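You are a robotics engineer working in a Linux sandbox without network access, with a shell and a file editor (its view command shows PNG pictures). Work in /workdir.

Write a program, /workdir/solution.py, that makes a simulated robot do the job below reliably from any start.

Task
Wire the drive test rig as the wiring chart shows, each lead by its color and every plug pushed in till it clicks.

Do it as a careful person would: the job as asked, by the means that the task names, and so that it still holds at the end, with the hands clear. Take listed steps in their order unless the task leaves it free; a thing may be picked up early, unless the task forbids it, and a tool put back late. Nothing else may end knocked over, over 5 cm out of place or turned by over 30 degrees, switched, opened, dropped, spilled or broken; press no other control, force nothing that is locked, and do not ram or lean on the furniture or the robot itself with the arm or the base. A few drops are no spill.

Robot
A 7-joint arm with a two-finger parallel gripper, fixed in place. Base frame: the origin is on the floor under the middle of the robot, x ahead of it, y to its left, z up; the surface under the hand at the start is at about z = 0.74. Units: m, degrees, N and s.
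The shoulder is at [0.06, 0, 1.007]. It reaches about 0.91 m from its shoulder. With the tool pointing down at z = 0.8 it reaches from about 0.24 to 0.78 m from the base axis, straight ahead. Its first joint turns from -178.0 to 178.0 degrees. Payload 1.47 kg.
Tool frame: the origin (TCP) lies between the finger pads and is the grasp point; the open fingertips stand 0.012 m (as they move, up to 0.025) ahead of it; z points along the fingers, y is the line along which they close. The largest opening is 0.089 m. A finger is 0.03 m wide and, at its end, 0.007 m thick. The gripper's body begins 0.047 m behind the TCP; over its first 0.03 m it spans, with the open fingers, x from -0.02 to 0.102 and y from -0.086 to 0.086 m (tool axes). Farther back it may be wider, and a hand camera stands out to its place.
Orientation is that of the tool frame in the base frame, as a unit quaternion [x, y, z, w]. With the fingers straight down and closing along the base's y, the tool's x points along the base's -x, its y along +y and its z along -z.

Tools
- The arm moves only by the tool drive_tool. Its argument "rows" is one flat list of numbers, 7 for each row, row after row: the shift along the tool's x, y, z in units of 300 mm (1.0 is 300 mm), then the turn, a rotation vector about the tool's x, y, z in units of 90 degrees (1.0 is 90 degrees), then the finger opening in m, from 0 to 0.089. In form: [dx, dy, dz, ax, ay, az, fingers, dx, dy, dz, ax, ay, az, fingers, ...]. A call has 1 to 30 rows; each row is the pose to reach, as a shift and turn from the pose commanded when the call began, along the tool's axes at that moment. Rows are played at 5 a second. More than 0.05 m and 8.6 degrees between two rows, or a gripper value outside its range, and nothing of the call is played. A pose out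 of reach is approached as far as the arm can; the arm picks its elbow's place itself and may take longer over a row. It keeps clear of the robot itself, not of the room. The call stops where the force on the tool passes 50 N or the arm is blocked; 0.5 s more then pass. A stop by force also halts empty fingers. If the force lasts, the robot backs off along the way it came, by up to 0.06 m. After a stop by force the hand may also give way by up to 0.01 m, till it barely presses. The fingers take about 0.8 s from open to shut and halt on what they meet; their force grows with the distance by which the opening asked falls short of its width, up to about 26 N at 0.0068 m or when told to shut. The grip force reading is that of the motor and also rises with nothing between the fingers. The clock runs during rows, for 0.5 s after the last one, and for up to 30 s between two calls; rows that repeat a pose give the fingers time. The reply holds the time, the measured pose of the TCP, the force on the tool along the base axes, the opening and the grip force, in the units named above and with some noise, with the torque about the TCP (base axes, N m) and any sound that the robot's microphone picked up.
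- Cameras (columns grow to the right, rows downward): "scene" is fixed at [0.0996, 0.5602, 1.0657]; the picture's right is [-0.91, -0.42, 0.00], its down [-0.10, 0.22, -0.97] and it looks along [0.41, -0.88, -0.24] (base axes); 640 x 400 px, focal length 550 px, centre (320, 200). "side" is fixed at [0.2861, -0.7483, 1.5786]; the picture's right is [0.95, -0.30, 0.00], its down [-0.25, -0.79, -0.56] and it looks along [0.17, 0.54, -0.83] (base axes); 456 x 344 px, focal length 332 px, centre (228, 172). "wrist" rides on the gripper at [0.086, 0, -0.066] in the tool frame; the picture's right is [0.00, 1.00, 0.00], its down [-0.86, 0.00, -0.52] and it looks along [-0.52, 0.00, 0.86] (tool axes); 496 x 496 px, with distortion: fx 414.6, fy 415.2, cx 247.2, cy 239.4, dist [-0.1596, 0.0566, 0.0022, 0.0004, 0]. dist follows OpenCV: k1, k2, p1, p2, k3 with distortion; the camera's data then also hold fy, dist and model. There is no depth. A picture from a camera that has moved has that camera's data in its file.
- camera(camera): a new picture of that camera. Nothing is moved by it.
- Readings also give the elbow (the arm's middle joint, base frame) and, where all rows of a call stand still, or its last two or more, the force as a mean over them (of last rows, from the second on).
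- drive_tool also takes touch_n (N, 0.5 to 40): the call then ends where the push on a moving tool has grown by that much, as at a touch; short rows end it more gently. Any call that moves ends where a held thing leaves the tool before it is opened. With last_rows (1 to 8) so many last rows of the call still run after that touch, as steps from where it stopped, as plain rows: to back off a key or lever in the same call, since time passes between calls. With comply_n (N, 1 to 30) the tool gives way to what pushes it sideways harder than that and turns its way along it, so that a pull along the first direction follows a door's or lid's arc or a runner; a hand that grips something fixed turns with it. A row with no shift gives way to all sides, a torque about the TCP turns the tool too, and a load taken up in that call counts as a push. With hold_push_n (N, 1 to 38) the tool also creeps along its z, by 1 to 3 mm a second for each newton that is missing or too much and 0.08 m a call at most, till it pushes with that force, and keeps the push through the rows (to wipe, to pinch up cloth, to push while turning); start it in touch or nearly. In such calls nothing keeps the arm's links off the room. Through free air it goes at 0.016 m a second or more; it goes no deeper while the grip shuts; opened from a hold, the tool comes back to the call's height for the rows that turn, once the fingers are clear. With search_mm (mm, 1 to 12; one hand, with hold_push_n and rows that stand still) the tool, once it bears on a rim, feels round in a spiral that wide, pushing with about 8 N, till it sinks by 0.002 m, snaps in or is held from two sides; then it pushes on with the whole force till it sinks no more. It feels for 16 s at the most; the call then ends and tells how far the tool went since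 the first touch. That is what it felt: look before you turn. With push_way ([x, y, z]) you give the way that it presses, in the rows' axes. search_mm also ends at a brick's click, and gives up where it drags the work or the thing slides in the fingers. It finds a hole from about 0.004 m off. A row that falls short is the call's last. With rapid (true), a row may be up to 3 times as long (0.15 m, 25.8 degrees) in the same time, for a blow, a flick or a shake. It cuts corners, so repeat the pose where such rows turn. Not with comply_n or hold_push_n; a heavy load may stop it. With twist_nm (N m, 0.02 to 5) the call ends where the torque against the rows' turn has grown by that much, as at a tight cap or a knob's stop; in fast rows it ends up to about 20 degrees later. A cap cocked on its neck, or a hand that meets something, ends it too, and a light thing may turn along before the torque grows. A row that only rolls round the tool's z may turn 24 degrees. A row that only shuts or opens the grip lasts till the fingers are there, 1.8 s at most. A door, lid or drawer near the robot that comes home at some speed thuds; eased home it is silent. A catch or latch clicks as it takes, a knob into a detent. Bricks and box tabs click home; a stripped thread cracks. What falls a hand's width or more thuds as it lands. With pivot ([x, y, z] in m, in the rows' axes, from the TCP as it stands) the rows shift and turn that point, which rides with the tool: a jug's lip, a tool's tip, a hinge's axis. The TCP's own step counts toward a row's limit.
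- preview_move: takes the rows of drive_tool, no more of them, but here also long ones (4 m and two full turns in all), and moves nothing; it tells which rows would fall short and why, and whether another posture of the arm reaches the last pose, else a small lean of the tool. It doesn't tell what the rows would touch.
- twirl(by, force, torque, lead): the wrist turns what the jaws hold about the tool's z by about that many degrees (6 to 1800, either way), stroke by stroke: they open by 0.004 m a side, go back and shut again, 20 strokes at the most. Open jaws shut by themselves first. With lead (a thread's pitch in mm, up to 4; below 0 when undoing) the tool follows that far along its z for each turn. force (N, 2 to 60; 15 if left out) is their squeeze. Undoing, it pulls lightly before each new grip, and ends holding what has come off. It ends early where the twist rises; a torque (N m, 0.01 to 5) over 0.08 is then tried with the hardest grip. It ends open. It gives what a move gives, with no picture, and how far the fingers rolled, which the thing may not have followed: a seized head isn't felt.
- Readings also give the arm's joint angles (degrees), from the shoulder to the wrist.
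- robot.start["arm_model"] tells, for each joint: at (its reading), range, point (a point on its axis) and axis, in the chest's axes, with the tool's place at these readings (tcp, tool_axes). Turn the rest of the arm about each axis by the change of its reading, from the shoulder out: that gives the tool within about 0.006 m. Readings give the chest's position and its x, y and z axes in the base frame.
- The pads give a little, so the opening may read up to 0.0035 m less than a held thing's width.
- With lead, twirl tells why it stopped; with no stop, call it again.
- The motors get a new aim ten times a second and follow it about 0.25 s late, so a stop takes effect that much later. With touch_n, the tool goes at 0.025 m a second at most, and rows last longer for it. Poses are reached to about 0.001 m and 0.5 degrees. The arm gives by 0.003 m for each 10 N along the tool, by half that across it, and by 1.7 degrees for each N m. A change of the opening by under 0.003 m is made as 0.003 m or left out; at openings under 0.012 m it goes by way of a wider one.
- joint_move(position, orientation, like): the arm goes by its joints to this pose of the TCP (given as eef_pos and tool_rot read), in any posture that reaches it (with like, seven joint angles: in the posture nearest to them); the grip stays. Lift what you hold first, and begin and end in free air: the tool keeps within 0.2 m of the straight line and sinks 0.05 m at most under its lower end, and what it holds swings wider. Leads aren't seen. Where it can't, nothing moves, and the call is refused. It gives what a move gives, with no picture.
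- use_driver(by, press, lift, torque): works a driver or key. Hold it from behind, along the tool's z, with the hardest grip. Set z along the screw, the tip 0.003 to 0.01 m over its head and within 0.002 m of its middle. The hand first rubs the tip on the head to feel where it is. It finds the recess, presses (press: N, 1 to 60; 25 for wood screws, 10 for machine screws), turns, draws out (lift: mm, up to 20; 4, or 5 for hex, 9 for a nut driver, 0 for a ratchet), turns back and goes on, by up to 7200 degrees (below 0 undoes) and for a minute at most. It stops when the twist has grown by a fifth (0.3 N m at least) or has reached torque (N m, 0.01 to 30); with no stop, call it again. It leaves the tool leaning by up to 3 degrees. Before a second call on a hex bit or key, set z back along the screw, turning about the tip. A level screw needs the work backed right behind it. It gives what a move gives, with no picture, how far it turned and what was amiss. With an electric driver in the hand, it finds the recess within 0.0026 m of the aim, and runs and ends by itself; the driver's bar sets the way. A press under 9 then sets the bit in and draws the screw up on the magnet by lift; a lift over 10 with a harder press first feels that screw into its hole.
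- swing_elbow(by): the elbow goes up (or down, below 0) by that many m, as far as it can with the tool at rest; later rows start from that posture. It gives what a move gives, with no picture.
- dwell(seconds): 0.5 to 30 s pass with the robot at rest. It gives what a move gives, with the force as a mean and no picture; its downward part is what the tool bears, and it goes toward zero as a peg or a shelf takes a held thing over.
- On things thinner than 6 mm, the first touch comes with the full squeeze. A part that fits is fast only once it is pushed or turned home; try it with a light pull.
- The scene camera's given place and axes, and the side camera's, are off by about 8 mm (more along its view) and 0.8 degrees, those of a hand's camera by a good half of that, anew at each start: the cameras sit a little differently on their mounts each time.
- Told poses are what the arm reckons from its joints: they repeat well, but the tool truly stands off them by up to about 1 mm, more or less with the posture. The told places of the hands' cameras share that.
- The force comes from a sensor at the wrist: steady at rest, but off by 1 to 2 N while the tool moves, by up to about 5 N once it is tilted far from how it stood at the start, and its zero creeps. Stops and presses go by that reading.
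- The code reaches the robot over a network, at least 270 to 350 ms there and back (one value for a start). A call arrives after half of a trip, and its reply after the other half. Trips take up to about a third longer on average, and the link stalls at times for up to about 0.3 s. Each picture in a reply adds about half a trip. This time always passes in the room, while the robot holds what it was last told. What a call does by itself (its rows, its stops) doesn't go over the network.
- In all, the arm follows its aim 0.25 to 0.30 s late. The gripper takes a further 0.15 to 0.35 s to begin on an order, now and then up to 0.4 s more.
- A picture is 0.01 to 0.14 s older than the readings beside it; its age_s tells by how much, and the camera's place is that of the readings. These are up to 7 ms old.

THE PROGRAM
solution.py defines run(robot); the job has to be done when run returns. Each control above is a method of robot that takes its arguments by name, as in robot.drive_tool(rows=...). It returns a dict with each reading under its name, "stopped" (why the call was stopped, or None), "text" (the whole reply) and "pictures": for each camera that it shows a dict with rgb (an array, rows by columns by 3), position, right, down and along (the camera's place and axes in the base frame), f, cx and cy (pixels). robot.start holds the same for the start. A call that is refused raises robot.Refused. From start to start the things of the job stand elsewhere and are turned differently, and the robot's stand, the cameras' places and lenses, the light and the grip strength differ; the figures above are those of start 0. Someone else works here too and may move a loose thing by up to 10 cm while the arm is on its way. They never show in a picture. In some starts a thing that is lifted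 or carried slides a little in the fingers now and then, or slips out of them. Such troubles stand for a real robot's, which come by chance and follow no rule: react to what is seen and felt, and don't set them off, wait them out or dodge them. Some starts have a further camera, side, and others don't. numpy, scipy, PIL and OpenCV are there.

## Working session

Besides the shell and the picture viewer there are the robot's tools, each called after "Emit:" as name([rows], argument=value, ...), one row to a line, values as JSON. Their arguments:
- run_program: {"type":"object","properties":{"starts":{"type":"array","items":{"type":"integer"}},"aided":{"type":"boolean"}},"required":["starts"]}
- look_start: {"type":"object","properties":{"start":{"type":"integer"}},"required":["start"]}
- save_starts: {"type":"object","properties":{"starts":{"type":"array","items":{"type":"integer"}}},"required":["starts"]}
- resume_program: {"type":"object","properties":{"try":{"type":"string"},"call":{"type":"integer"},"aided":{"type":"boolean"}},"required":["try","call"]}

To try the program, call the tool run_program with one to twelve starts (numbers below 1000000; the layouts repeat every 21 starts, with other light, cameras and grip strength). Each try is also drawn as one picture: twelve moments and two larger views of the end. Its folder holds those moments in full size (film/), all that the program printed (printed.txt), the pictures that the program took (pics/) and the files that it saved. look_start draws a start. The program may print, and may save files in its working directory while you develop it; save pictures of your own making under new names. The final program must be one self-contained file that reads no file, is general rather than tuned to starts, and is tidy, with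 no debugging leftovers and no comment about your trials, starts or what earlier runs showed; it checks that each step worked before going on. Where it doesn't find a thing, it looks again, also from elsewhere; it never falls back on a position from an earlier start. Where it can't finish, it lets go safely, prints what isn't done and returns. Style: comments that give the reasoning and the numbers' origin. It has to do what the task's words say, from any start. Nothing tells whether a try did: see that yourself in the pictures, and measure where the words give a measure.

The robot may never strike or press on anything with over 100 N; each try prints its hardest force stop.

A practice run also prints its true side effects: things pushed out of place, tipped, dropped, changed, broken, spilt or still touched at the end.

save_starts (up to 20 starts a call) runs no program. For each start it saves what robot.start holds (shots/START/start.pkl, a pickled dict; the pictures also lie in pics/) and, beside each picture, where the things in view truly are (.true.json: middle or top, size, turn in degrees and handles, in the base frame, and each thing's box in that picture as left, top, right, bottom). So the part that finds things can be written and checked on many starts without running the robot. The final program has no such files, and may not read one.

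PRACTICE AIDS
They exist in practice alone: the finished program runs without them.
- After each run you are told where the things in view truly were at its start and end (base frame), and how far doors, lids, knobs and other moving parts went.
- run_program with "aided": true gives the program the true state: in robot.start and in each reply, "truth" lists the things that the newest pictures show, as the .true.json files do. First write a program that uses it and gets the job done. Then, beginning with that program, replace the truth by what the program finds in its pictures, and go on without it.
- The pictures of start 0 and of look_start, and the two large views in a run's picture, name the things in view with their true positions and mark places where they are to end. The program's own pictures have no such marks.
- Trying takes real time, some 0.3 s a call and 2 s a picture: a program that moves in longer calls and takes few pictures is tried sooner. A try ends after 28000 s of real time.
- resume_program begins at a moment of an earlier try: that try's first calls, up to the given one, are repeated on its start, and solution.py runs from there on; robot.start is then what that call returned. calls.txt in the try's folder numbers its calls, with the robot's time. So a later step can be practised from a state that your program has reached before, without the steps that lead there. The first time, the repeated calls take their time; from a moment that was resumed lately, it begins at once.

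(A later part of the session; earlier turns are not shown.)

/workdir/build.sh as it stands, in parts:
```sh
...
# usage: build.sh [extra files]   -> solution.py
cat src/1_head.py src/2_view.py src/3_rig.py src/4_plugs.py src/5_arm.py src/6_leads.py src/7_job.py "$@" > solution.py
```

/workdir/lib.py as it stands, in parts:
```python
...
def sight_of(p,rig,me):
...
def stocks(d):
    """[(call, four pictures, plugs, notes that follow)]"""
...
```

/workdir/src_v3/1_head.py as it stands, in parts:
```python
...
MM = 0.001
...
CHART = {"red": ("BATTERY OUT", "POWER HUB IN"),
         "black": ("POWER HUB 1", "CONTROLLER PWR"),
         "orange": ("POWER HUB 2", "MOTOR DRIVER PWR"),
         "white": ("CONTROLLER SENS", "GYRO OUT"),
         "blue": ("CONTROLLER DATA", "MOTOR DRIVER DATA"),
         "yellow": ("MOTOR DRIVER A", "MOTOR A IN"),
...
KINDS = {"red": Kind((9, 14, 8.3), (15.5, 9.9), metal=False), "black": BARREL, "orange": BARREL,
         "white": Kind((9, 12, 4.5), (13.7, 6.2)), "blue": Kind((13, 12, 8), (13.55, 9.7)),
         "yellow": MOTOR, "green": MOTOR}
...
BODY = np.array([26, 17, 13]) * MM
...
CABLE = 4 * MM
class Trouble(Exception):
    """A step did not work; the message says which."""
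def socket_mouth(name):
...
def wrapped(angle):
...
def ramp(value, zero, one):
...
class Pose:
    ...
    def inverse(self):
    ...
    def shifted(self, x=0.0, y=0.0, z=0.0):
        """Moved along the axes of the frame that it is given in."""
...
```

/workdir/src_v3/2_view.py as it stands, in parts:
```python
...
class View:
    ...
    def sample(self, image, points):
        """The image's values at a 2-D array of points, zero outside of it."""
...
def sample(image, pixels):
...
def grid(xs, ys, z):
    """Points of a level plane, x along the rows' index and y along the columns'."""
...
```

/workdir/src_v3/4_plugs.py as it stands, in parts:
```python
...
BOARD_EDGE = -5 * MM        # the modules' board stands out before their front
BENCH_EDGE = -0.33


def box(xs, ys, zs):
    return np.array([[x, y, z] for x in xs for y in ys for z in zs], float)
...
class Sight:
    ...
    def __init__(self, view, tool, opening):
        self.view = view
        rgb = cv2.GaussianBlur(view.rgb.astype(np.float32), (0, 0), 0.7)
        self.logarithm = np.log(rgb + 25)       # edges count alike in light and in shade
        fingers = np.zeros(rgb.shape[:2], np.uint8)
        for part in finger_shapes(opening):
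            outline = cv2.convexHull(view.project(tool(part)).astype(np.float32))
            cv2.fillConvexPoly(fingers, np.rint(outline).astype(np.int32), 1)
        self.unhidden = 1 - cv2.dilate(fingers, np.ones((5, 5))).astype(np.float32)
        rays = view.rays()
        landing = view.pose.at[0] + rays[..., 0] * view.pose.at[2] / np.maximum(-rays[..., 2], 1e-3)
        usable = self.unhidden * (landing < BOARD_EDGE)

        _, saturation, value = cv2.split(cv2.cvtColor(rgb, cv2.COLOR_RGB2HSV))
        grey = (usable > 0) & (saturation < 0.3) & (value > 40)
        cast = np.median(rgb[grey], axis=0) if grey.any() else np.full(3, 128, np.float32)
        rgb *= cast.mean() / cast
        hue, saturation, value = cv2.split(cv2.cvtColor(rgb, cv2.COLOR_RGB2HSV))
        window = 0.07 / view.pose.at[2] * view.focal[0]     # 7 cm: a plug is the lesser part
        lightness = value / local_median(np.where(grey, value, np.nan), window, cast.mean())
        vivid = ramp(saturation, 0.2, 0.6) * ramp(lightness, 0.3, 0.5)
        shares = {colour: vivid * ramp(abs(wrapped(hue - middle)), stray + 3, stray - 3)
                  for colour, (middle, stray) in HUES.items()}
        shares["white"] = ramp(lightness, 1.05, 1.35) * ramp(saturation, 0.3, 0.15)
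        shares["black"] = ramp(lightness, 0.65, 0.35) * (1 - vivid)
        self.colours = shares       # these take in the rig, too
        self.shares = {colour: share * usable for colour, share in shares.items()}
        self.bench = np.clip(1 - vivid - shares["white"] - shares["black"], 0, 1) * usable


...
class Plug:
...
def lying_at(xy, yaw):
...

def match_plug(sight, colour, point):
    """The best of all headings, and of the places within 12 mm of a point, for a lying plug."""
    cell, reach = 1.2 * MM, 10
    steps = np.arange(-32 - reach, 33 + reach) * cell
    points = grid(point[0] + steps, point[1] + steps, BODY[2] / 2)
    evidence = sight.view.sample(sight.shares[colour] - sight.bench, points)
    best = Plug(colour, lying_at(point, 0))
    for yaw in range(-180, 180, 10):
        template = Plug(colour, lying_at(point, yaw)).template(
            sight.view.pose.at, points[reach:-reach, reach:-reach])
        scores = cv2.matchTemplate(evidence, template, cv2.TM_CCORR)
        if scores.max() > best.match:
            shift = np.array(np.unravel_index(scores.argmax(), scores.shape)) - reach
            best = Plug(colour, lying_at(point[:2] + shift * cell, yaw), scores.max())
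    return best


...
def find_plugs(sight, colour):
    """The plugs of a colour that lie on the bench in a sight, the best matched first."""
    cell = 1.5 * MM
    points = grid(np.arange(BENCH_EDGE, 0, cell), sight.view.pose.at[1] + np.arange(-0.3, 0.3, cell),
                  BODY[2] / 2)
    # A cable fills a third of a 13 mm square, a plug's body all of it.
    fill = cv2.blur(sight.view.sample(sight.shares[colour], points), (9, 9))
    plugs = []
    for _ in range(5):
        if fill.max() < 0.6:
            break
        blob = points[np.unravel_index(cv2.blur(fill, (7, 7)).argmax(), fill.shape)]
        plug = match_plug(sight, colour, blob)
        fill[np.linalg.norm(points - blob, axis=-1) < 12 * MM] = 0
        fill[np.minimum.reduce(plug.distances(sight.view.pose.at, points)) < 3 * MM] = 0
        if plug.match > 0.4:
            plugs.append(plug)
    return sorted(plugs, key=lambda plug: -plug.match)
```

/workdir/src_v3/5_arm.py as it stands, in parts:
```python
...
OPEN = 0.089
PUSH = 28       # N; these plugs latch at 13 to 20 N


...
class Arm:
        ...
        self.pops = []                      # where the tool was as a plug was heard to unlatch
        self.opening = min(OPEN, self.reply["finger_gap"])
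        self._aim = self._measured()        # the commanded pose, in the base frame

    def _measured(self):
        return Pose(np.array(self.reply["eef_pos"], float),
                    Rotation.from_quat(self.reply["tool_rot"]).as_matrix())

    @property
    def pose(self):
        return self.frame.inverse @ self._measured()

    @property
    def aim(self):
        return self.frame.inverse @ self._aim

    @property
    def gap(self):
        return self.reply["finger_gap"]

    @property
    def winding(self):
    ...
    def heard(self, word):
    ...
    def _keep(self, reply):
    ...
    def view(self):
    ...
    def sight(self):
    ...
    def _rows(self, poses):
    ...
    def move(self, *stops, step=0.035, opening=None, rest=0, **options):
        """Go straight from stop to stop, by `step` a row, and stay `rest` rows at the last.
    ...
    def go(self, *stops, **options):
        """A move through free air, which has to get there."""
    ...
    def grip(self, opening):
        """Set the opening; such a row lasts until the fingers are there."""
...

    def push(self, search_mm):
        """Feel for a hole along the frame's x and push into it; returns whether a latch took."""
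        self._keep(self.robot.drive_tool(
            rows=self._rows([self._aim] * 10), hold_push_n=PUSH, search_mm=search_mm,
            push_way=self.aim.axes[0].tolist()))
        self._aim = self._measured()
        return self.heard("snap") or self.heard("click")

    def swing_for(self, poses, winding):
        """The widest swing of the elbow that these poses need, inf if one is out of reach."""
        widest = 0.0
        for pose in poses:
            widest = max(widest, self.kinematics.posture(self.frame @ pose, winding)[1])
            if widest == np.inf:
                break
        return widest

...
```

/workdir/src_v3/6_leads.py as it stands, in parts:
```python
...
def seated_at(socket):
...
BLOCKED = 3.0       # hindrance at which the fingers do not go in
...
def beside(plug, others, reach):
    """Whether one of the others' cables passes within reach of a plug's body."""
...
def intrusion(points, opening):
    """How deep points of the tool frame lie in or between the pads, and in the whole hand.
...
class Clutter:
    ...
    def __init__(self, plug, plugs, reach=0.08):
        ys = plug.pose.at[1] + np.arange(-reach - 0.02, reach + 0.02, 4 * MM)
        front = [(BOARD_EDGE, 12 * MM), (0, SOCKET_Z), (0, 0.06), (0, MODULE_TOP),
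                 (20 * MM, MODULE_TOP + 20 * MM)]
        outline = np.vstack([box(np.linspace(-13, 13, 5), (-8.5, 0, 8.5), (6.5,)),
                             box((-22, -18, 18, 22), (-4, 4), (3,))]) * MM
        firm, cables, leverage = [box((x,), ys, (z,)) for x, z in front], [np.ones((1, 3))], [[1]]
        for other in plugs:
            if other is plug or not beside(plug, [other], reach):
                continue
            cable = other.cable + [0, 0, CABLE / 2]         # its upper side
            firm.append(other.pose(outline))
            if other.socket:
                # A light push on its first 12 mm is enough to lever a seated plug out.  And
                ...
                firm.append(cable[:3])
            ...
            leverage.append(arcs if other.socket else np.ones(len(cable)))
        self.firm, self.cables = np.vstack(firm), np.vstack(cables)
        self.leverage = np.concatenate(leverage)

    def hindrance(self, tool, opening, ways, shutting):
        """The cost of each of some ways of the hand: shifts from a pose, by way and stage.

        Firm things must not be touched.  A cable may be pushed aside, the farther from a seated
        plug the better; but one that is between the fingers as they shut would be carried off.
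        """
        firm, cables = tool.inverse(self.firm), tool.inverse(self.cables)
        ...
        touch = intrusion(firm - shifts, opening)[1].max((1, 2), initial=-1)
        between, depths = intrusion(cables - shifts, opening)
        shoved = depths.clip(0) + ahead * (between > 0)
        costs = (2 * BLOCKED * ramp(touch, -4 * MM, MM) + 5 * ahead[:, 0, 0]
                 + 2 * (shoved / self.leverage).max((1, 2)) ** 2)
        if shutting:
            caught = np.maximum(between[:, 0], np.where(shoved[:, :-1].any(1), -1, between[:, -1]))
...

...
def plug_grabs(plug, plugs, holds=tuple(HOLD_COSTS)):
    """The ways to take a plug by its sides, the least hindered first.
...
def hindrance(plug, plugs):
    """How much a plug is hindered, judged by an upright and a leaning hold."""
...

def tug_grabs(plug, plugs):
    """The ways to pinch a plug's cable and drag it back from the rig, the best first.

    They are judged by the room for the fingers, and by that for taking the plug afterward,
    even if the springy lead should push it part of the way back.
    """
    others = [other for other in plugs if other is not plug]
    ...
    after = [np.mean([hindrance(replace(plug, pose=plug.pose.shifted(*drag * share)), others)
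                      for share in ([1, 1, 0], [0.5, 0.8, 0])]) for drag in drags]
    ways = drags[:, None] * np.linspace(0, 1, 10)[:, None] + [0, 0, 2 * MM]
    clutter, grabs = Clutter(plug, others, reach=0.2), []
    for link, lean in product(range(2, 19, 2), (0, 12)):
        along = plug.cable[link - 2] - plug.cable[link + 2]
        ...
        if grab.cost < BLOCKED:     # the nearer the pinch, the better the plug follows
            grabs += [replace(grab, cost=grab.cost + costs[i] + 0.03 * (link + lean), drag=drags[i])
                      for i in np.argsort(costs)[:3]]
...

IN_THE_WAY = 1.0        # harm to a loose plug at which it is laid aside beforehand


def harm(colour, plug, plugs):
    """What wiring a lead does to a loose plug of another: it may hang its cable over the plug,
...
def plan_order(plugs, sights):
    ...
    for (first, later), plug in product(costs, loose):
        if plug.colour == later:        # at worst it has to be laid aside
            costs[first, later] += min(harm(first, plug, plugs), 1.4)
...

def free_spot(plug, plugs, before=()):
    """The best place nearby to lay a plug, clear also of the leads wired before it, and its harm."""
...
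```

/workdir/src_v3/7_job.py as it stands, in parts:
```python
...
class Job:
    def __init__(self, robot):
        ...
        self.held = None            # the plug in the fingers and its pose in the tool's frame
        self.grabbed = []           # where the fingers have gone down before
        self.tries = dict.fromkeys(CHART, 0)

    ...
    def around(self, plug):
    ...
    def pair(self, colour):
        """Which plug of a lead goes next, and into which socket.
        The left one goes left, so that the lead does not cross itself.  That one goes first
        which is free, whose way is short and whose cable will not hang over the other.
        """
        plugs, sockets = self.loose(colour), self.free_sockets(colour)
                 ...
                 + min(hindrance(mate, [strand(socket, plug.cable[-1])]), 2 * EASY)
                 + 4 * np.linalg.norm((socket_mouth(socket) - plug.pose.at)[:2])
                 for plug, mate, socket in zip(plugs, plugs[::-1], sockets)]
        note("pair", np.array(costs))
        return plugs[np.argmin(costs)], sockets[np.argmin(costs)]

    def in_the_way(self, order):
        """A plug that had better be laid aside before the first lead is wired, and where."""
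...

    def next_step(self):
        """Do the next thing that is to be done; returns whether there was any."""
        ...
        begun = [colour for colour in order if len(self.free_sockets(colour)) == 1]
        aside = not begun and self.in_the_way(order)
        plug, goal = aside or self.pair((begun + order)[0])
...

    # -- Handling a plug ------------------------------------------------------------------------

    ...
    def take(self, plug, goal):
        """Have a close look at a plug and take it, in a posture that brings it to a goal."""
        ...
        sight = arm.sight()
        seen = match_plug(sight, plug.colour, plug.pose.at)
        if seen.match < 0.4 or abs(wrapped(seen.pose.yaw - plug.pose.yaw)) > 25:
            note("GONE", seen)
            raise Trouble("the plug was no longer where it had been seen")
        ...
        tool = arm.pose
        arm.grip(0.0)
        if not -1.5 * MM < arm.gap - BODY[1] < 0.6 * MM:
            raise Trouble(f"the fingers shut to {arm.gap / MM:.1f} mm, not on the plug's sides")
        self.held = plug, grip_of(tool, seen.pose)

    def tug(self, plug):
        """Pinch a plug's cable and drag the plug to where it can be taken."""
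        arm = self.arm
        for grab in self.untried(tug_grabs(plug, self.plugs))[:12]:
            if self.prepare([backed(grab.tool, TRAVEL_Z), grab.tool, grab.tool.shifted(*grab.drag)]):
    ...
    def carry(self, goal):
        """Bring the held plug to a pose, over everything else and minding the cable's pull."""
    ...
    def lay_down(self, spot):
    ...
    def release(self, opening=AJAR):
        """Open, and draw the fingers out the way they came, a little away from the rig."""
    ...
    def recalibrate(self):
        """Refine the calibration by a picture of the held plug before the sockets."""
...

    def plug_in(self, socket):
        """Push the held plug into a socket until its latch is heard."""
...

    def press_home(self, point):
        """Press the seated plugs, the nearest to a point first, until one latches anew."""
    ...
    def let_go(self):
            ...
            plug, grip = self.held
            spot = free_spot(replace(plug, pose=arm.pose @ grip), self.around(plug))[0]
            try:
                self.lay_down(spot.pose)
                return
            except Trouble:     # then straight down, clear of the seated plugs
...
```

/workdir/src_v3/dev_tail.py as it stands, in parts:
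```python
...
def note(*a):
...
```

```bash
cd /workdir && python3 - <<'E'
import re
p='src/4_plugs.py'; s=open(p).read()
s=s.replace("""        usable = self.unhidden * (landing < BOARD_EDGE)
""","""        self.usable = usable = self.unhidden * (landing < BOARD_EDGE)
""")
s=s.replace('''def match_plug(sight, colour, point):
    """The best of all headings, and of the places within 12 mm of a point, for a lying plug."""
''','''def match_plug(sight, colour, point, yaws=range(-180, 180, 10)):
    """The best of some headings, and of the places within 12 mm of a point, for a lying plug.

    Right at the rig's foot a plug is judged by the part of it that shows against the bench.
    """
''')
s=s.replace("""    best = Plug(colour, lying_at(point, 0))
    for yaw in range(-180, 180, 10):
""","""    usable = sight.view.sample(sight.usable, points)
    best = Plug(colour, lying_at(point, 0))
    for yaw in yaws:
""")
s=s.replace("""        scores = cv2.matchTemplate(evidence, template, cv2.TM_CCORR)
""","""        showing = cv2.matchTemplate(usable, abs(template), cv2.TM_CCORR)
        scores = cv2.matchTemplate(evidence, template, cv2.TM_CCORR) / np.maximum(showing, SHOWING) ** POWER
""")
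s=s.replace("""    fill = cv2.blur(sight.view.sample(sight.shares[colour], points), (9, 9))
""","""    fill, usable = (cv2.blur(sight.view.sample(image, points), (9, 9))
                    for image in (sight.shares[colour], sight.usable))
    fill /= np.maximum(usable, SHOWING)
""")
s=s.replace("BENCH_EDGE = -0.33\n","BENCH_EDGE = -0.33\nSHOWING = 0.6\nPOWER = 1.0\n")
open(p,'w').write(s)
E
cat > t_det.py <<'E'
from lib import *
import sys,lib
from multiprocessing import Pool
def work(d):
    out=[]
    S=stocks(d)
    for x in S[::3]+S[-1:]:
        rig,me=x['cal']; sights=[sight_of(p,rig,me) for p in x['pics'][:4]]
        seated=[p.socket for p in x['plugs'] if p.socket]
        for c in CHART:
            n=sum(s not in seated for s in CHART[c]); found=[]
            for plug in sorted((p for sg in sights for p in find_plugs(sg,c)),key=lambda p:-p.match):
                if all(np.linalg.norm(plug.pose.at-o.pose.at)>14*MM for o in found): found.append(plug)
            f=lambda p:(round(float(p.match),2),(p.pose.at[:2]/MM).round().tolist(),round(p.pose.yaw))
            if len(found)<n or any(p.match<0.72 for p in found[:n]) or any(p.match>0.45 for p in found[n:]):
                out.append(f"{d[5:]} {x['call']} {c} {n} {[f(p) for p in found[:n]]} extra {[f(p) for p in found[n:]]}")
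    return out
with Pool(2) as P:
    for o in P.map(work,sorted(sum([glob.glob(f'runs/{a}*') for a in sys.argv[1:]],[]))): print('\n'.join(o))
E
time python3 t_det.py 016
```

```text
016_start0 44 blue 2 [(0.93, [-126.0, -432.0], 20), (0.93, [-106.0, -475.0], 20)] extra [(0.7, [-192.0, 227.0], -160), (0.7, [-213.0, 224.0], -10), (0.61, [-155.0, 236.0], -100)]
016_start0 44 yellow 2 [(0.95, [-63.0, -568.0], 20), (0.95, [-81.0, -525.0], 20)] extra [(0.55, [-25.0, 259.0], 90), (0.53, [-77.0, 242.0], 110), (0.53, [-30.0, 215.0], -90), (0.48, [-67.0, 215.0], -100)]
016_start0 129 blue 2 [(0.92, [-106.0, -475.0], 20), (0.91, [-125.0, -432.0], 20)] extra [(0.48, [-190.0, 226.0], 30), (0.47, [-248.0, 239.0], 20), (0.45, [-216.0, 225.0], 150), (0.44, [-184.0, 208.0], -80), (0.42, [-221.0, 209.0], -130)]
016_start0 129 yellow 2 [(0.93, [-81.0, -525.0], 20), (0.93, [-63.0, -568.0], 20)] extra [(0.47, [-87.0, 233.0], -170), (0.46, [-68.0, 218.0], -90), (0.46, [-36.0, 214.0], -60), (0.44, [-31.0, 228.0], 30)]
016_start0 203 blue 2 [(0.94, [-126.0, -431.0], 20), (0.92, [-106.0, -475.0], 20)] extra [(0.73, [-192.0, 228.0], -160), (0.69, [-212.0, 225.0], -10), (0.63, [-155.0, 237.0], -90), (0.55, [-223.0, 215.0], -90)]
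016_start0 203 yellow 2 [(0.95, [-64.0, -568.0], 20), (0.94, [-83.0, -524.0], 20)] extra [(0.58, [-30.0, 217.0], -90), (0.55, [-26.0, 258.0], 80), (0.53, [-75.0, 242.0], 110), (0.5, [-66.0, 254.0], -180), (0.47, [-66.0, 216.0], -100)]
016_start0 275 white 0 [] extra [(0.45, [-10.0, -284.0], 10)]
016_start0 275 blue 2 [(0.92, [-108.0, -475.0], 20), (0.92, [-126.0, -430.0], 20)] extra [(0.68, [-214.0, 225.0], -10), (0.67, [-189.0, 228.0], -160), (0.61, [-155.0, 235.0], -100), (0.56, [-222.0, 214.0], -90)]
016_start0 275 yellow 2 [(0.95, [-64.0, -568.0], 20), (0.93, [-82.0, -523.0], 20)] extra [(0.58, [-31.0, 216.0], -90), (0.54, [-77.0, 243.0], 110), (0.53, [-28.0, 257.0], 80), (0.5, [-66.0, 252.0], -180), (0.47, [-67.0, 216.0], -100)]
016_start0 380 orange 1 [(0.78, [-11.0, -190.0], 80)] extra [(0.45, [-13.0, -143.0], 20)]
016_start0 380 blue 1 [(0.94, [-94.0, -380.0], 40)] extra [(0.47, [-247.0, 240.0], 20), (0.45, [-216.0, 225.0], 150), (0.45, [-195.0, 225.0], -160), (0.44, [-183.0, 209.0], -80), (0.44, [-222.0, 207.0], -130)]
016_start0 380 yellow 2 [(0.93, [-63.0, -569.0], 20), (0.93, [-82.0, -524.0], 20)] extra [(0.47, [-85.0, 234.0], -170), (0.46, [-33.0, 228.0], 20), (0.46, [-37.0, 213.0], -50), (0.43, [-67.0, 219.0], -90)]
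016_start0 503 blue 0 [] extra [(0.48, [-248.0, 240.0], 20), (0.47, [-190.0, 226.0], 30), (0.45, [-215.0, 225.0], 150), (0.44, [-184.0, 210.0], -80), (0.43, [-221.0, 209.0], -130)]
016_start0 503 yellow 2 [(0.94, [-77.0, -523.0], 30), (0.94, [-57.0, -572.0], 20)] extra [(0.47, [-88.0, 237.0], -150), (0.46, [-34.0, 216.0], -70), (0.45, [-68.0, 219.0], -90)]
016_start0 503 green 2 [(0.67, [-108.0, -632.0], 40), (0.66, [-88.0, -641.0], 10)] extra []
016_start0 618 blue 0 [] extra [(0.49, [-246.0, 235.0], -10), (0.45, [-222.0, 209.0], -120), (0.45, [-185.0, 210.0], -60), (0.44, [-215.0, 226.0], 150), (0.44, [-195.0, 224.0], -160)]
016_start0 618 yellow 0 [] extra [(0.47, [-85.0, 234.0], -170), (0.46, [-37.0, 214.0], -50), (0.46, [-67.0, 218.0], -90), (0.42, [-24.0, -621.0], -20)]
016_start0 618 green 2 [(0.7, [-159.0, -685.0], 50), (0.66, [-139.0, -686.0], 20)] extra []
016_start0 705 blue 0 [] extra [(0.48, [-247.0, 237.0], 20), (0.46, [-190.0, 227.0], 30), (0.45, [-184.0, 210.0], -70), (0.45, [-221.0, 209.0], -130), (0.44, [-215.0, 227.0], 150)]
016_start0 705 yellow 0 [] extra [(0.48, [-85.0, 234.0], -170), (0.46, [-37.0, 213.0], -50), (0.45, [-26.0, -619.0], -20), (0.44, [-33.0, 228.0], 20), (0.43, [-68.0, 219.0], -90)]
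016_start0 705 green 2 [(0.7, [-159.0, -685.0], 50), (0.65, [-139.0, -686.0], 20)] extra []
016_start0 792 black 0 [] extra [(0.46, [-250.0, 234.0], -70), (0.42, [-218.0, -786.0], 0), (0.42, [-183.0, -786.0], 0)]
016_start0 792 blue 0 [] extra [(0.46, [-222.0, 209.0], -130), (0.45, [-216.0, 227.0], 150), (0.45, [-195.0, 225.0], -160), (0.45, [-184.0, 210.0], -70)]
016_start0 792 yellow 0 [] extra [(0.47, [-85.0, 234.0], -170), (0.46, [-67.0, 218.0], -90), (0.46, [-37.0, 214.0], -50), (0.44, [-33.0, 228.0], 20)]
016_start0 792 green 2 [(0.68, [-159.0, -684.0], 50), (0.65, [-139.0, -685.0], 20)] extra []
016_start0 879 black 0 [] extra [(0.45, [-250.0, 233.0], -60)]
016_start0 879 blue 0 [] extra [(0.48, [-247.0, 238.0], 20), (0.46, [-192.0, 226.0], 30), (0.46, [-221.0, 209.0], -130), (0.44, [-184.0, 210.0], -80), (0.44, [-214.0, 226.0], 150)]
016_start0 879 yellow 0 [] extra [(0.48, [-85.0, 235.0], -170), (0.46, [-37.0, 214.0], -50), (0.45, [-33.0, 229.0], 20), (0.44, [-67.0, 220.0], -90), (0.43, [-25.0, -619.0], -20)]
016_start0 879 green 2 [(0.7, [-159.0, -684.0], 50), (0.65, [-139.0, -686.0], 20)] extra []
016_start0 908 blue 0 [] extra [(0.49, [-247.0, 240.0], 20), (0.47, [-190.0, 227.0], 30), (0.46, [-222.0, 210.0], -120), (0.45, [-184.0, 210.0], -70), (0.44, [-215.0, 226.0], 150)]
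016_start0 908 yellow 0 [] extra [(0.47, [-85.0, 234.0], -170), (0.46, [-37.0, 214.0], -50), (0.45, [-67.0, 220.0], -90), (0.44, [-33.0, 228.0], 20), (0.41, [-22.0, -620.0], -20)]
016_start0 908 green 2 [(0.69, [-159.0, -685.0], 50), (0.64, [-140.0, -687.0], 20)] extra []
016_start12 44 blue 2 [(0.91, [-79.0, -412.0], -10), (0.88, [-76.0, -460.0], 0)] extra [(0.6, [-181.0, 241.0], -180), (0.57, [-222.0, 236.0], 0), (0.5, [-160.0, 236.0], -30), (0.5, [-221.0, 208.0], -130), (0.49, [-184.0, 210.0], -80)]
016_start12 44 yellow 2 [(0.91, [-123.0, -538.0], 0), (0.91, [-123.0, -586.0], 0)] extra [(0.49, [-86.0, 232.0], -180), (0.48, [-66.0, 216.0], -100), (0.46, [-73.0, 266.0], 0), (0.46, [-28.0, 264.0], 120), (0.44, [-34.0, 216.0], -90)]
016_start12 119 orange 2 [(0.93, [-49.0, -168.0], -20), (0.89, [-70.0, -212.0], -20)] extra [(0.46, [-103.0, -191.0], 140)]
016_start12 119 blue 1 [(0.9, [-22.0, -427.0], -40)] extra [(0.57, [-222.0, 235.0], 0), (0.5, [-186.0, 209.0], -60), (0.5, [-181.0, 236.0], -170), (0.5, [-162.0, 235.0], -20)]
016_start12 119 yellow 2 [(0.92, [-123.0, -538.0], 0), (0.91, [-123.0, -586.0], 0)] extra [(0.48, [-74.0, 265.0], 0), (0.48, [-67.0, 215.0], -100), (0.48, [-86.0, 232.0], -180), (0.46, [-28.0, 262.0], 120), (0.45, [-36.0, 216.0], -80)]
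016_start12 203 blue 1 [(0.94, [-73.0, -264.0], 30)] extra [(0.58, [-183.0, 239.0], -180), (0.57, [-220.0, 233.0], 0), (0.5, [-186.0, 210.0], -70), (0.49, [-222.0, 207.0], -130)]
016_start12 203 yellow 2 [(0.91, [-123.0, -537.0], 0), (0.91, [-123.0, -585.0], 0)] extra [(0.48, [-84.0, 268.0], -170), (0.48, [-86.0, 231.0], -180), (0.47, [-28.0, 262.0], 120), (0.45, [-35.0, 215.0], -90), (0.45, [-68.0, 266.0], -170)]
016_start12 281 blue 0 [] extra [(0.6, [-183.0, 239.0], -180), (0.58, [-221.0, 234.0], 0), (0.51, [-162.0, 235.0], -20), (0.5, [-187.0, 209.0], -60)]
016_start12 281 yellow 2 [(0.91, [-123.0, -586.0], 0), (0.91, [-123.0, -538.0], 0)] extra [(0.48, [-86.0, 232.0], -180), (0.48, [-69.0, 215.0], -90), (0.48, [-81.0, 271.0], -170), (0.46, [-34.0, 216.0], -90), (0.46, [-28.0, 264.0], 120)]
016_start12 356 orange 0 [] extra [(0.51, [-13.0, -145.0], 10), (0.42, [-13.0, -168.0], 0)]
016_start12 356 blue 0 [] extra [(0.59, [-182.0, 239.0], -180), (0.58, [-220.0, 233.0], 0), (0.52, [-162.0, 235.0], -20), (0.5, [-221.0, 208.0], -130), (0.49, [-185.0, 211.0], -80)]
016_start12 356 yellow 2 [(0.91, [-123.0, -537.0], 0), (0.91, [-123.0, -585.0], 0)] extra [(0.5, [-82.0, 269.0], -170), (0.48, [-69.0, 215.0], -90), (0.48, [-86.0, 231.0], -180), (0.46, [-28.0, 262.0], 120), (0.43, [-36.0, 215.0], -80)]
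016_start12 445 blue 0 [] extra [(0.56, [-221.0, 232.0], 0), (0.52, [-163.0, 235.0], -20), (0.5, [-187.0, 235.0], -170), (0.5, [-222.0, 207.0], -130), (0.5, [-186.0, 209.0], -70)]
016_start12 445 yellow 2 [(0.91, [-123.0, -538.0], 0), (0.9, [-123.0, -586.0], 0)] extra [(0.49, [-67.0, 215.0], -100), (0.48, [-74.0, 264.0], 0), (0.48, [-86.0, 231.0], -180), (0.46, [-29.0, 262.0], 120), (0.44, [-36.0, 214.0], -80)]
016_start12 524 orange 0 [] extra [(0.51, [-10.0, -158.0], 0), (0.47, [-31.0, -428.0], -30), (0.42, [-11.0, -132.0], 20)]
016_start12 574 black 0 [] extra [(0.45, [-289.0, -786.0], -180), (0.45, [-248.0, -786.0], 0), (0.43, [-190.0, -786.0], 0), (0.4, [-127.0, -786.0], 0)]
016_start12 574 orange 0 [] extra [(0.49, [-10.0, -158.0], 0), (0.45, [-11.0, -132.0], 20)]
016_start5 44 black 2 [(0.89, [-60.0, -92.0], -10), (0.87, [-50.0, -45.0], -10)] extra [(0.52, [-23.0, 1.0], 40), (0.48, [-23.0, -220.0], 40)]
016_start5 44 blue 2 [(0.91, [-94.0, -459.0], 0), (0.88, [-91.0, -411.0], 0)] extra [(0.63, [-214.0, 226.0], -10), (0.59, [-184.0, 236.0], -170), (0.54, [-162.0, 236.0], -20), (0.52, [-187.0, 211.0], -70), (0.5, [-222.0, 212.0], -100)]
016_start5 44 yellow 2 [(0.91, [-87.0, -538.0], -20), (0.91, [-106.0, -582.0], -20)] extra [(0.5, [-86.0, 233.0], -180), (0.48, [-22.0, 255.0], -70), (0.48, [-46.0, 284.0], 150), (0.47, [-31.0, 216.0], -100), (0.46, [-85.0, 270.0], -180)]
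016_start5 119 blue 1 [(0.92, [-66.0, -392.0], 20)] extra [(0.62, [-214.0, 226.0], -10), (0.59, [-184.0, 237.0], -170), (0.54, [-163.0, 235.0], -20), (0.52, [-187.0, 210.0], -70), (0.5, [-223.0, 211.0], -100)]
016_start5 119 yellow 2 [(0.91, [-88.0, -537.0], -20), (0.9, [-107.0, -581.0], -20)] extra [(0.53, [-23.0, 256.0], -70), (0.49, [-88.0, 235.0], -170), (0.49, [-67.0, 216.0], -100), (0.46, [-85.0, 271.0], -180), (0.44, [-55.0, 224.0], -10)]
016_start5 194 blue 0 [] extra [(0.64, [-215.0, 226.0], -10), (0.58, [-184.0, 237.0], -170), (0.55, [-163.0, 235.0], -20), (0.52, [-188.0, 210.0], -70), (0.5, [-225.0, 214.0], -90), (0.46, [-63.0, -424.0], 150)]
016_start5 194 yellow 0 [] extra [(0.49, [-69.0, 216.0], -100), (0.49, [-90.0, 234.0], -170), (0.48, [-87.0, 270.0], -180), (0.48, [-24.0, 255.0], -70), (0.48, [-47.0, 284.0], 150), (0.43, [-43.0, -613.0], -20), (0.41, [-16.0, -501.0], 0)]
016_start5 270 orange 0 [] extra [(0.49, [-13.0, -144.0], 10), (0.43, [-167.0, -255.0], -140)]
016_start5 270 blue 0 [] extra [(0.65, [-215.0, 225.0], -10), (0.56, [-185.0, 237.0], -170), (0.56, [-163.0, 235.0], -20), (0.52, [-224.0, 211.0], -100), (0.51, [-187.0, 210.0], -70)]
016_start5 270 yellow 0 [] extra [(0.5, [-16.0, -598.0], 0), (0.49, [-89.0, 234.0], -170), (0.49, [-69.0, 216.0], -100), (0.48, [-87.0, 269.0], -180), (0.46, [-28.0, 247.0], -90), (0.43, [-54.0, 276.0], 10)]
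016_start5 351 orange 0 [] extra [(0.51, [-13.0, -144.0], 10), (0.47, [-148.0, -339.0], 140), (0.46, [-164.0, -253.0], -140)]
016_start5 351 blue 0 [] extra [(0.62, [-214.0, 225.0], -10), (0.59, [-184.0, 237.0], -170), (0.54, [-163.0, 235.0], -20), (0.52, [-187.0, 210.0], -70), (0.5, [-224.0, 210.0], -100)]
016_start5 351 yellow 0 [] extra [(0.5, [-24.0, 255.0], -70), (0.5, [-69.0, 216.0], -100), (0.49, [-88.0, 233.0], -180), (0.44, [-32.0, 216.0], -100), (0.42, [-87.0, 270.0], -180)]
016_start5 423 blue 0 [] extra [(0.47, [-10.0, -240.0], 10)]
016_start5 423 yellow 0 [] extra [(0.48, [-16.0, -495.0], 0)]
016_start5 468 blue 0 [] extra [(0.47, [-10.0, -240.0], 10)]
016_start5 468 yellow 0 [] extra [(0.48, [-16.0, -494.0], 0)]
016_start9 44 orange 2 [(0.94, [-76.0, -257.0], 10), (0.92, [-71.0, -217.0], 10)] extra [(0.47, [-239.0, -238.0], -160)]
016_start9 44 blue 2 [(0.92, [-114.0, -457.0], 0), (0.9, [-117.0, -409.0], 0)] extra [(0.59, [-183.0, 239.0], -180), (0.58, [-221.0, 234.0], 0), (0.53, [-162.0, 235.0], -20), (0.49, [-187.0, 210.0], -60), (0.42, [-194.0, -467.0], -160)]
016_start9 44 yellow 2 [(0.91, [-98.0, -562.0], -10), (0.9, [-94.0, -514.0], -10)] extra [(0.5, [-24.0, 254.0], -80), (0.5, [-74.0, 263.0], 0), (0.48, [-86.0, 230.0], -180), (0.46, [-55.0, 223.0], -10)]
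016_start9 119 blue 2 [(0.93, [-112.0, -457.0], 0), (0.88, [-116.0, -409.0], 0)] extra [(0.6, [-181.0, 239.0], -180), (0.59, [-220.0, 234.0], 0), (0.53, [-160.0, 235.0], -20), (0.5, [-185.0, 210.0], -70)]
016_start9 119 yellow 2 [(0.91, [-98.0, -563.0], -10), (0.89, [-94.0, -515.0], -10)] extra [(0.51, [-84.0, 268.0], -170), (0.49, [-22.0, 253.0], -70), (0.48, [-86.0, 231.0], -180), (0.46, [-34.0, 225.0], 20)]
016_start9 196 orange 0 [] extra [(0.5, [-13.0, -147.0], 10), (0.41, [-158.0, -253.0], -130)]
016_start9 196 blue 2 [(0.93, [-112.0, -458.0], 0), (0.9, [-117.0, -409.0], 0)] extra [(0.59, [-183.0, 238.0], -180), (0.59, [-221.0, 232.0], 0), (0.54, [-162.0, 234.0], -20), (0.5, [-222.0, 207.0], -120), (0.49, [-188.0, 209.0], -60), (0.43, [-186.0, -468.0], -160)]
016_start9 196 yellow 2 [(0.9, [-98.0, -563.0], -10), (0.89, [-93.0, -516.0], -10)] extra [(0.5, [-74.0, 263.0], 0), (0.48, [-88.0, 230.0], -180), (0.48, [-68.0, 213.0], -100), (0.47, [-35.0, 225.0], 20), (0.47, [-28.0, 261.0], 120)]
016_start9 271 orange 0 [] extra [(0.53, [-147.0, -339.0], -40), (0.51, [-13.0, -146.0], 10), (0.4, [-154.0, -251.0], -130)]
016_start9 271 blue 1 [(0.76, [-91.0, -385.0], 30)] extra [(0.6, [-183.0, 238.0], -180), (0.58, [-223.0, 234.0], 0), (0.5, [-162.0, 234.0], -30), (0.5, [-223.0, 206.0], -130), (0.49, [-186.0, 209.0], -80)]
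016_start9 271 yellow 2 [(0.91, [-97.0, -564.0], -10), (0.9, [-93.0, -517.0], -10)] extra [(0.51, [-85.0, 268.0], -170), (0.48, [-88.0, 230.0], -180), (0.46, [-28.0, 261.0], 120), (0.45, [-34.0, 225.0], 20)]
016_start9 343 red 0 [] extra [(0.49, [-16.0, -69.0], 0), (0.41, [-147.0, -904.0], 160), (0.41, [-11.0, 9.0], 0)]
016_start9 343 orange 0 [] extra [(0.6, [-10.0, -158.0], 0), (0.49, [-149.0, -339.0], 140), (0.47, [-11.0, -137.0], 10), (0.47, [-35.0, -428.0], -30)]
016_start9 343 blue 0 [] extra [(0.47, [-11.0, -245.0], 10)]
016_start9 343 yellow 1 [(0.83, [-76.0, -578.0], -40)] extra [(0.5, [-16.0, -500.0], -10)]
016_start9 417 red 0 [] extra [(0.49, [-16.0, -69.0], 0), (0.41, [-12.0, 9.0], 0), (0.41, [-147.0, -906.0], 160)]
016_start9 417 orange 0 [] extra [(0.6, [-10.0, -159.0], 0), (0.48, [-36.0, -428.0], -30), (0.47, [-148.0, -338.0], 140), (0.47, [-11.0, -137.0], 10)]
016_start9 417 blue 0 [] extra [(0.47, [-11.0, -245.0], 10)]
016_start9 417 yellow 0 [] extra [(0.46, [-16.0, -502.0], 0)]
016_start9 462 red 0 [] extra [(0.49, [-16.0, -70.0], 0), (0.42, [-14.0, 8.0], 0), (0.41, [-147.0, -907.0], 160)]
016_start9 462 orange 0 [] extra [(0.59, [-10.0, -159.0], 0), (0.49, [-148.0, -339.0], 140), (0.48, [-36.0, -428.0], -30), (0.46, [-11.0, -137.0], 10)]
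016_start9 462 blue 0 [] extra [(0.47, [-11.0, -245.0], 10)]
016_start9 462 yellow 0 [] extra [(0.47, [-16.0, -502.0], 0)]
real	2m15.694s
user	4m19.014s
sys	0m2.649s
```

```bash
cd /workdir && python3 - <<'E'
def sub(p,*pairs):
    s=open(p).read()
    for a,b in pairs:
        assert s.count(a)==1,(p,a,s.count(a))
        s=s.replace(a,b)
    open(p,'w').write(s)
def cut(p,a,b,new=''):
    s=open(p).read(); i=s.index(a); j=s.index(b,i) if b else len(s)
    open(p,'w').write(s[:i]+new+s[j:])
sub('src/4_plugs.py',
("BENCH_EDGE = -0.33\nSHOWING = 0.6\nPOWER = 1.0\n","BENCH = (-0.33, -0.775, 0.19)       # its near and right edges, and where other things begin\nSHOWING = 0.7               # least share of a plug that stands for the whole\n"),
(" ** POWER",""),
("""    points = grid(np.arange(BENCH_EDGE, 0, cell), sight.view.pose.at[1] + np.arange(-0.3, 0.3, cell),
                  BODY[2] / 2)
""","""    points = grid(np.arange(BENCH[0], 0, cell), np.arange(*BENCH[1:], cell), BODY[2] / 2)
"""),
("""    fill /= np.maximum(usable, SHOWING)
""","""    fill *= (abs(points - sight.view.pose.at)[..., 1] < 0.3) / np.maximum(usable, SHOWING)
"""))

sub('src/5_arm.py',
("PUSH = 28       # N; these plugs latch at 13 to 20 N\n",""),
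("""    @property
    def winding(self):""","""    @property
    def force(self):
        return np.array(self.reply.get("mean force", self.reply["ft_force"])) @ self.frame.axes

    @property
    def winding(self):"""))
cut('src/5_arm.py','    def push(self, search_mm):','    def swing_for','''    def feel(self, search_mm):
        """Feel for a hole along the frame's x; a harder push would tilt the yielding hand."""
        self._keep(self.robot.drive_tool(
            rows=self._rows([self._aim] * 10), hold_push_n=10, search_mm=search_mm,
            push_way=self.aim.axes[0].tolist()))
        self._aim = self._measured()

''')

sub('src/6_leads.py',
("""        firm, cables, leverage = [box((x,), ys, (z,)) for x, z in front], [np.ones((1, 3))], [[1]]
""","""        firm = [box((x,), ys, (z,)) for x, z in front]
        loose, cables, leverage = [np.ones((1, 3))], [np.ones((1, 3))], [[1]]       # never empty
"""),
("            firm.append(other.pose(outline))\n","            (firm if other.socket else loose).append(other.pose(outline))\n"),
("        self.firm, self.cables = np.vstack(firm), np.vstack(cables)\n","        self.firm, self.loose, self.cables = np.vstack(firm), np.vstack(loose), np.vstack(cables)\n"),
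("""        Firm things must not be touched.  A cable may be pushed aside, the farther from a seated
        plug the better; but one that is between the fingers as they shut would be carried off.
""","""        Firm things must not be touched.  A loose plug may be nudged, but not landed on.  A cable
        may be pushed aside, the farther from a seated plug the better; but one that is between
        the fingers as they shut would be carried off.
"""),
("""        between, depths = intrusion(cables - shifts, opening)
""","""        nudge = intrusion(tool.inverse(self.loose) - shifts, opening)[1].max(2)
        landing = nudge[np.arange(len(ways)), ways[..., 2].argmin(1)]
        between, depths = intrusion(cables - shifts, opening)
"""),
("""        costs = (2 * BLOCKED * ramp(touch, -4 * MM, MM) + 5 * ahead[:, 0, 0]
                 + 2 * (shoved / self.leverage).max((1, 2)) ** 2)
""","""        costs = (2 * BLOCKED * ramp(touch, -4 * MM, MM) + BLOCKED * ramp(landing, -3 * MM, MM)
                 + 0.5 * ramp(nudge.max(1), -2 * MM, 2 * MM) + 5 * ahead[:, 0, 0]
                 + 2 * (shoved / self.leverage).max((1, 2)) ** 2)
"""),
("def tug_grabs(plug, plugs):","def tug_grabs(plug, plugs, socket):"),
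("""    They are judged by the room for the fingers, and by that for taking the plug afterward,
    even if the springy lead should push it part of the way back.
""","""    They are judged by the room for the fingers, by that for taking the plug afterward, even if
    the springy lead should push it part of the way back, and by its way to the socket.
"""),
("""                      for share in ([1, 1, 0], [0.5, 0.8, 0])]) for drag in drags]
""","""                      for share in ([1, 1, 0], [0.5, 0.8, 0])])
             + 3 * np.linalg.norm(plug.pose.at + drag - socket_mouth(socket)) for drag in drags]
"""),
("product(range(2, 19, 2), (0, 12))","product(range(2, 19, 2), (0, 12, -12))"),
("0.03 * (link + lean)","0.03 * (link + abs(lean))"),
("IN_THE_WAY = 1.0        # harm to a loose plug at which it is laid aside beforehand\n\n\n",""),
("# at worst it has to be laid aside","# at worst it has to be tugged free"),
)
cut('src/6_leads.py','def free_spot',None,'''def free_spot(plug, others):
    """The best place to lay a plug down, a little back from where it is held."""
    spots = [replace(plug, pose=lying_at(at, np.clip(plug.pose.yaw, -45, 45)))
             for at in box(np.minimum(plug.pose.at[0], [-0.06, -0.09]),
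                           plug.pose.at[1] + np.arange(-0.04, 0.045, 0.01), (0,))]
    return min(spots, key=lambda spot: hindrance(spot, others) + beside(spot, others, CABLE)
               + 5 * np.linalg.norm(spot.pose.at - plug.pose.at)).pose


''')

p='src/7_job.py'
cut(p,'    def in_the_way','    def next_step')
cut(p,'        aside = not begun','    # -- Handling','''        plug, socket = self.pair((begun + order)[0])
        self.tries[plug.colour] += 1
        self.tackled.append(plug.pose.at)
        note("connect", socket, plug)
        try:
            self.take(plug, seated_at(socket))
        except NoRoom:
            self.tug(plug, socket)
        else:
            self.plug_in(socket)
        return True

''')
cut(p,'    def plug_in','    def press_home','''    def press(self, line, idle, rim):
        """Push the held plug along a line through a tool pose, stage by stage.

        On the way in, friction lets the tool advance 0.35 mm for each newton, up to the latch's
        13 to 20 N.  So a nose that is still at `rim` under 12 N has missed the hole.
        Returns whether the latch took, and the tool's x at the first touch unless it was given.
        """
        arm = self.arm
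        for depth in np.arange(arm.aim.at[0] - line.at[0], 20 * MM, 2.5 * MM):
            took = arm.heard("snap") or arm.heard("click")
            push, x = (idle - arm.force)[0], arm.pose.at[0]
            note("push", round(depth / MM, 1), (line.at - arm.pose.at) / MM, idle - arm.force, arm.reply.get("heard"))
            if took:    # ease off, or the hand would spring against the rig as it opens
                arm.move(arm.aim.shifted(x=-push * 0.35 * MM), step=1.5 * MM)
                return True, rim
            if rim is None and push > 3:
                rim = x
            if push > 30 or push > 12 and x < rim + 1.2 * MM:
                break
            arm.move(line.shifted(x=depth + 2.5 * MM), step=1.5 * MM, rest=2)
        return False, rim

    def plug_in(self, socket):
        """Push the held plug into a socket until its latch is heard; feel for it if need be."""
        arm, (plug, grip) = self.arm, self.held
        nose = KINDS[plug.colour].nose[0] * MM
        self.carry(seated_at(socket).shifted(x=-nose - 25 * MM))
        arm.go(arm.aim, rest=1)
        self.recalibrate()
        line = seated_at(socket) @ grip.inverse
        before = line.shifted(x=-nose - 5 * MM)
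        arm.go(before, step=0.01, rest=2)
        idle, rim = arm.force, None
        for search_mm in (0, 4, 7):
            found = np.zeros(3)
            if search_mm:
                arm.go(before, step=3 * MM, rest=1)
                arm.feel(search_mm)
                found = (arm.pose @ grip)([BODY[0] / 2 + nose / 2, 0, 0]) - socket_mouth(socket)
                note("FELT", socket, search_mm, found / MM, arm.pose)
            took, rim = self.press(line.shifted(0, *found[1:]), idle, rim)
            if took:
                self.latched.add(socket)
                self.release()
                return
            note("BLOCKED", socket, search_mm, ((arm.pose @ grip).at - seated_at(socket).at) / MM, arm.gap, (idle - arm.force)[0])
            arm.move(arm.aim.shifted(x=min(0.0, before.at[0] - arm.aim.at[0])), step=3 * MM)
        raise Trouble("the plug did not go in")

''')
sub(p,
("""        self.grabbed = []           # where the fingers have gone down before
""","""        self.tackled = []           # where plugs lay when they were gone for,
        self.grabbed = []           # and where the fingers have gone down
"""),
("""                 + 4 * np.linalg.norm((socket_mouth(socket) - plug.pose.at)[:2])
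""","""                 + 4 * np.linalg.norm((socket_mouth(socket) - plug.pose.at)[:2])
                 + sum(np.linalg.norm(at - plug.pose.at) < 8 * MM for at in self.tackled)
"""),
("""        which is free, whose way is short and whose cable will not hang over the other.
""","""        which is free, whose way is short, whose cable will not hang over the other and which
        has not been gone for in vain.
"""),
("""        seen = match_plug(sight, plug.colour, plug.pose.at)
        if seen.match < 0.4 or abs(wrapped(seen.pose.yaw - plug.pose.yaw)) > 25:
""","""        seen = match_plug(sight, plug.colour, plug.pose.at, plug.pose.yaw + np.arange(-30, 31, 10))
        if seen.match < 0.45:
"""),
("    def tug(self, plug):","    def tug(self, plug, socket):"),
("tug_grabs(plug, self.plugs))[:12]","tug_grabs(plug, self.plugs, socket))"),
("""            arm.grip(0.0)
            took = arm.push(search_mm=1)
""","""            arm.move(arm.aim, rest=2)
            idle = arm.force
            arm.grip(0.0)
            took, _ = self.press(tool, idle, rim=-np.inf)
"""),
("""            spot = free_spot(replace(plug, pose=arm.pose @ grip), self.around(plug))[0]
            try:
                self.lay_down(spot.pose)
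""","""            try:
                self.lay_down(free_spot(replace(plug, pose=arm.pose @ grip), self.around(plug)))
"""),
)
E
./build.sh src/dev_tail.py && python3 -c "import solution" && grep -h "^take" runs/016*/log.txt | sed -E 's/.*>([0-9.]+) ([0-9.]+) \[.*/\1/' | sort -n | head -8 | tr '\n' ' '
cat > t1.py <<'E'
from lib import *
import time
S=stocks('runs/016_start0')
for x in S:
    c=[v for k,v in x['notes'] if k=='connect']
    if not c or x['call'] not in (129,275,583,618): continue
    for plug in x['plugs']:
        if plug.colour==c[0][1].colour and not plug.socket:
            G=plug_grabs(plug,x['plugs']); t=time.time(); T=tug_grabs(plug,x['plugs'],c[0][0])
            print(x['call'],plug.colour,(plug.pose.at[:2]/MM).round(),[(g.hold[0],round(float(g.cost),1),(g.slide/MM).round().tolist()) for g in G[:2]],[(round(float(g.cost),1),(g.tool.at[:2]/MM).round().tolist(),(g.drag[:2]/MM).round().tolist()) for g in T[:1]],round(time.time()-t,1))
E
python3 t1.py
```

```text
0.58 0.68 0.76 0.81 0.82 0.82 0.83 0.83 129 orange [ -42. -245.] [(20, 4.5, [0.0, 0.0, 0.0]), (0, 6.0, [0.0, 0.0, 0.0])] [(2.0, [-94.0, -325.0], [-45.0, -15.0])] 0.7
129 orange [ -58. -206.] [(0, 0.4, [-19.0, -23.0, 0.0]), (10, 0.5, [-19.0, -23.0, 0.0])] [(1.1, [-80.0, -233.0], [-45.0, -30.0])] 0.6
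275 orange [ -69. -260.] [(10, 2.6, [0.0, 0.0, 0.0]), (0, 2.9, [-5.0, -14.0, 0.0])] [(2.2, [-93.0, -327.0], [-70.0, 0.0])] 0.6
275 orange [ -70. -224.] [(30, 2.9, [8.0, 13.0, 0.0]), (20, 3.0, [8.0, 13.0, 0.0])] [(1.9, [-109.0, -283.0], [-45.0, 15.0])] 0.6
583 green [ -88. -637.] [(0, 0.7, [30.0, 5.0, 0.0]), (0, 0.8, [30.0, 5.0, 0.0])] [(2.0, [-176.0, -682.0], [-45.0, -60.0])] 0.2
583 green [-109. -630.] [(10, 2.5, [-23.0, -19.0, 0.0]), (0, 2.7, [-23.0, -19.0, 0.0])] [(2.0, [-169.0, -677.0], [-45.0, 30.0])] 0.2
618 green [-139. -686.] [(0, 0.6, [28.0, 10.0, 0.0]), (0, 0.7, [28.0, 10.0, 0.0])] [(3.2, [-232.0, -747.0], [-45.0, 60.0])] 0.2
618 green [-160. -685.] [(10, 2.6, [-23.0, -19.0, 0.0]), (0, 2.7, [-23.0, -19.0, 0.0])] [(2.4, [-207.0, -727.0], [-45.0, 30.0])] 0.1
```

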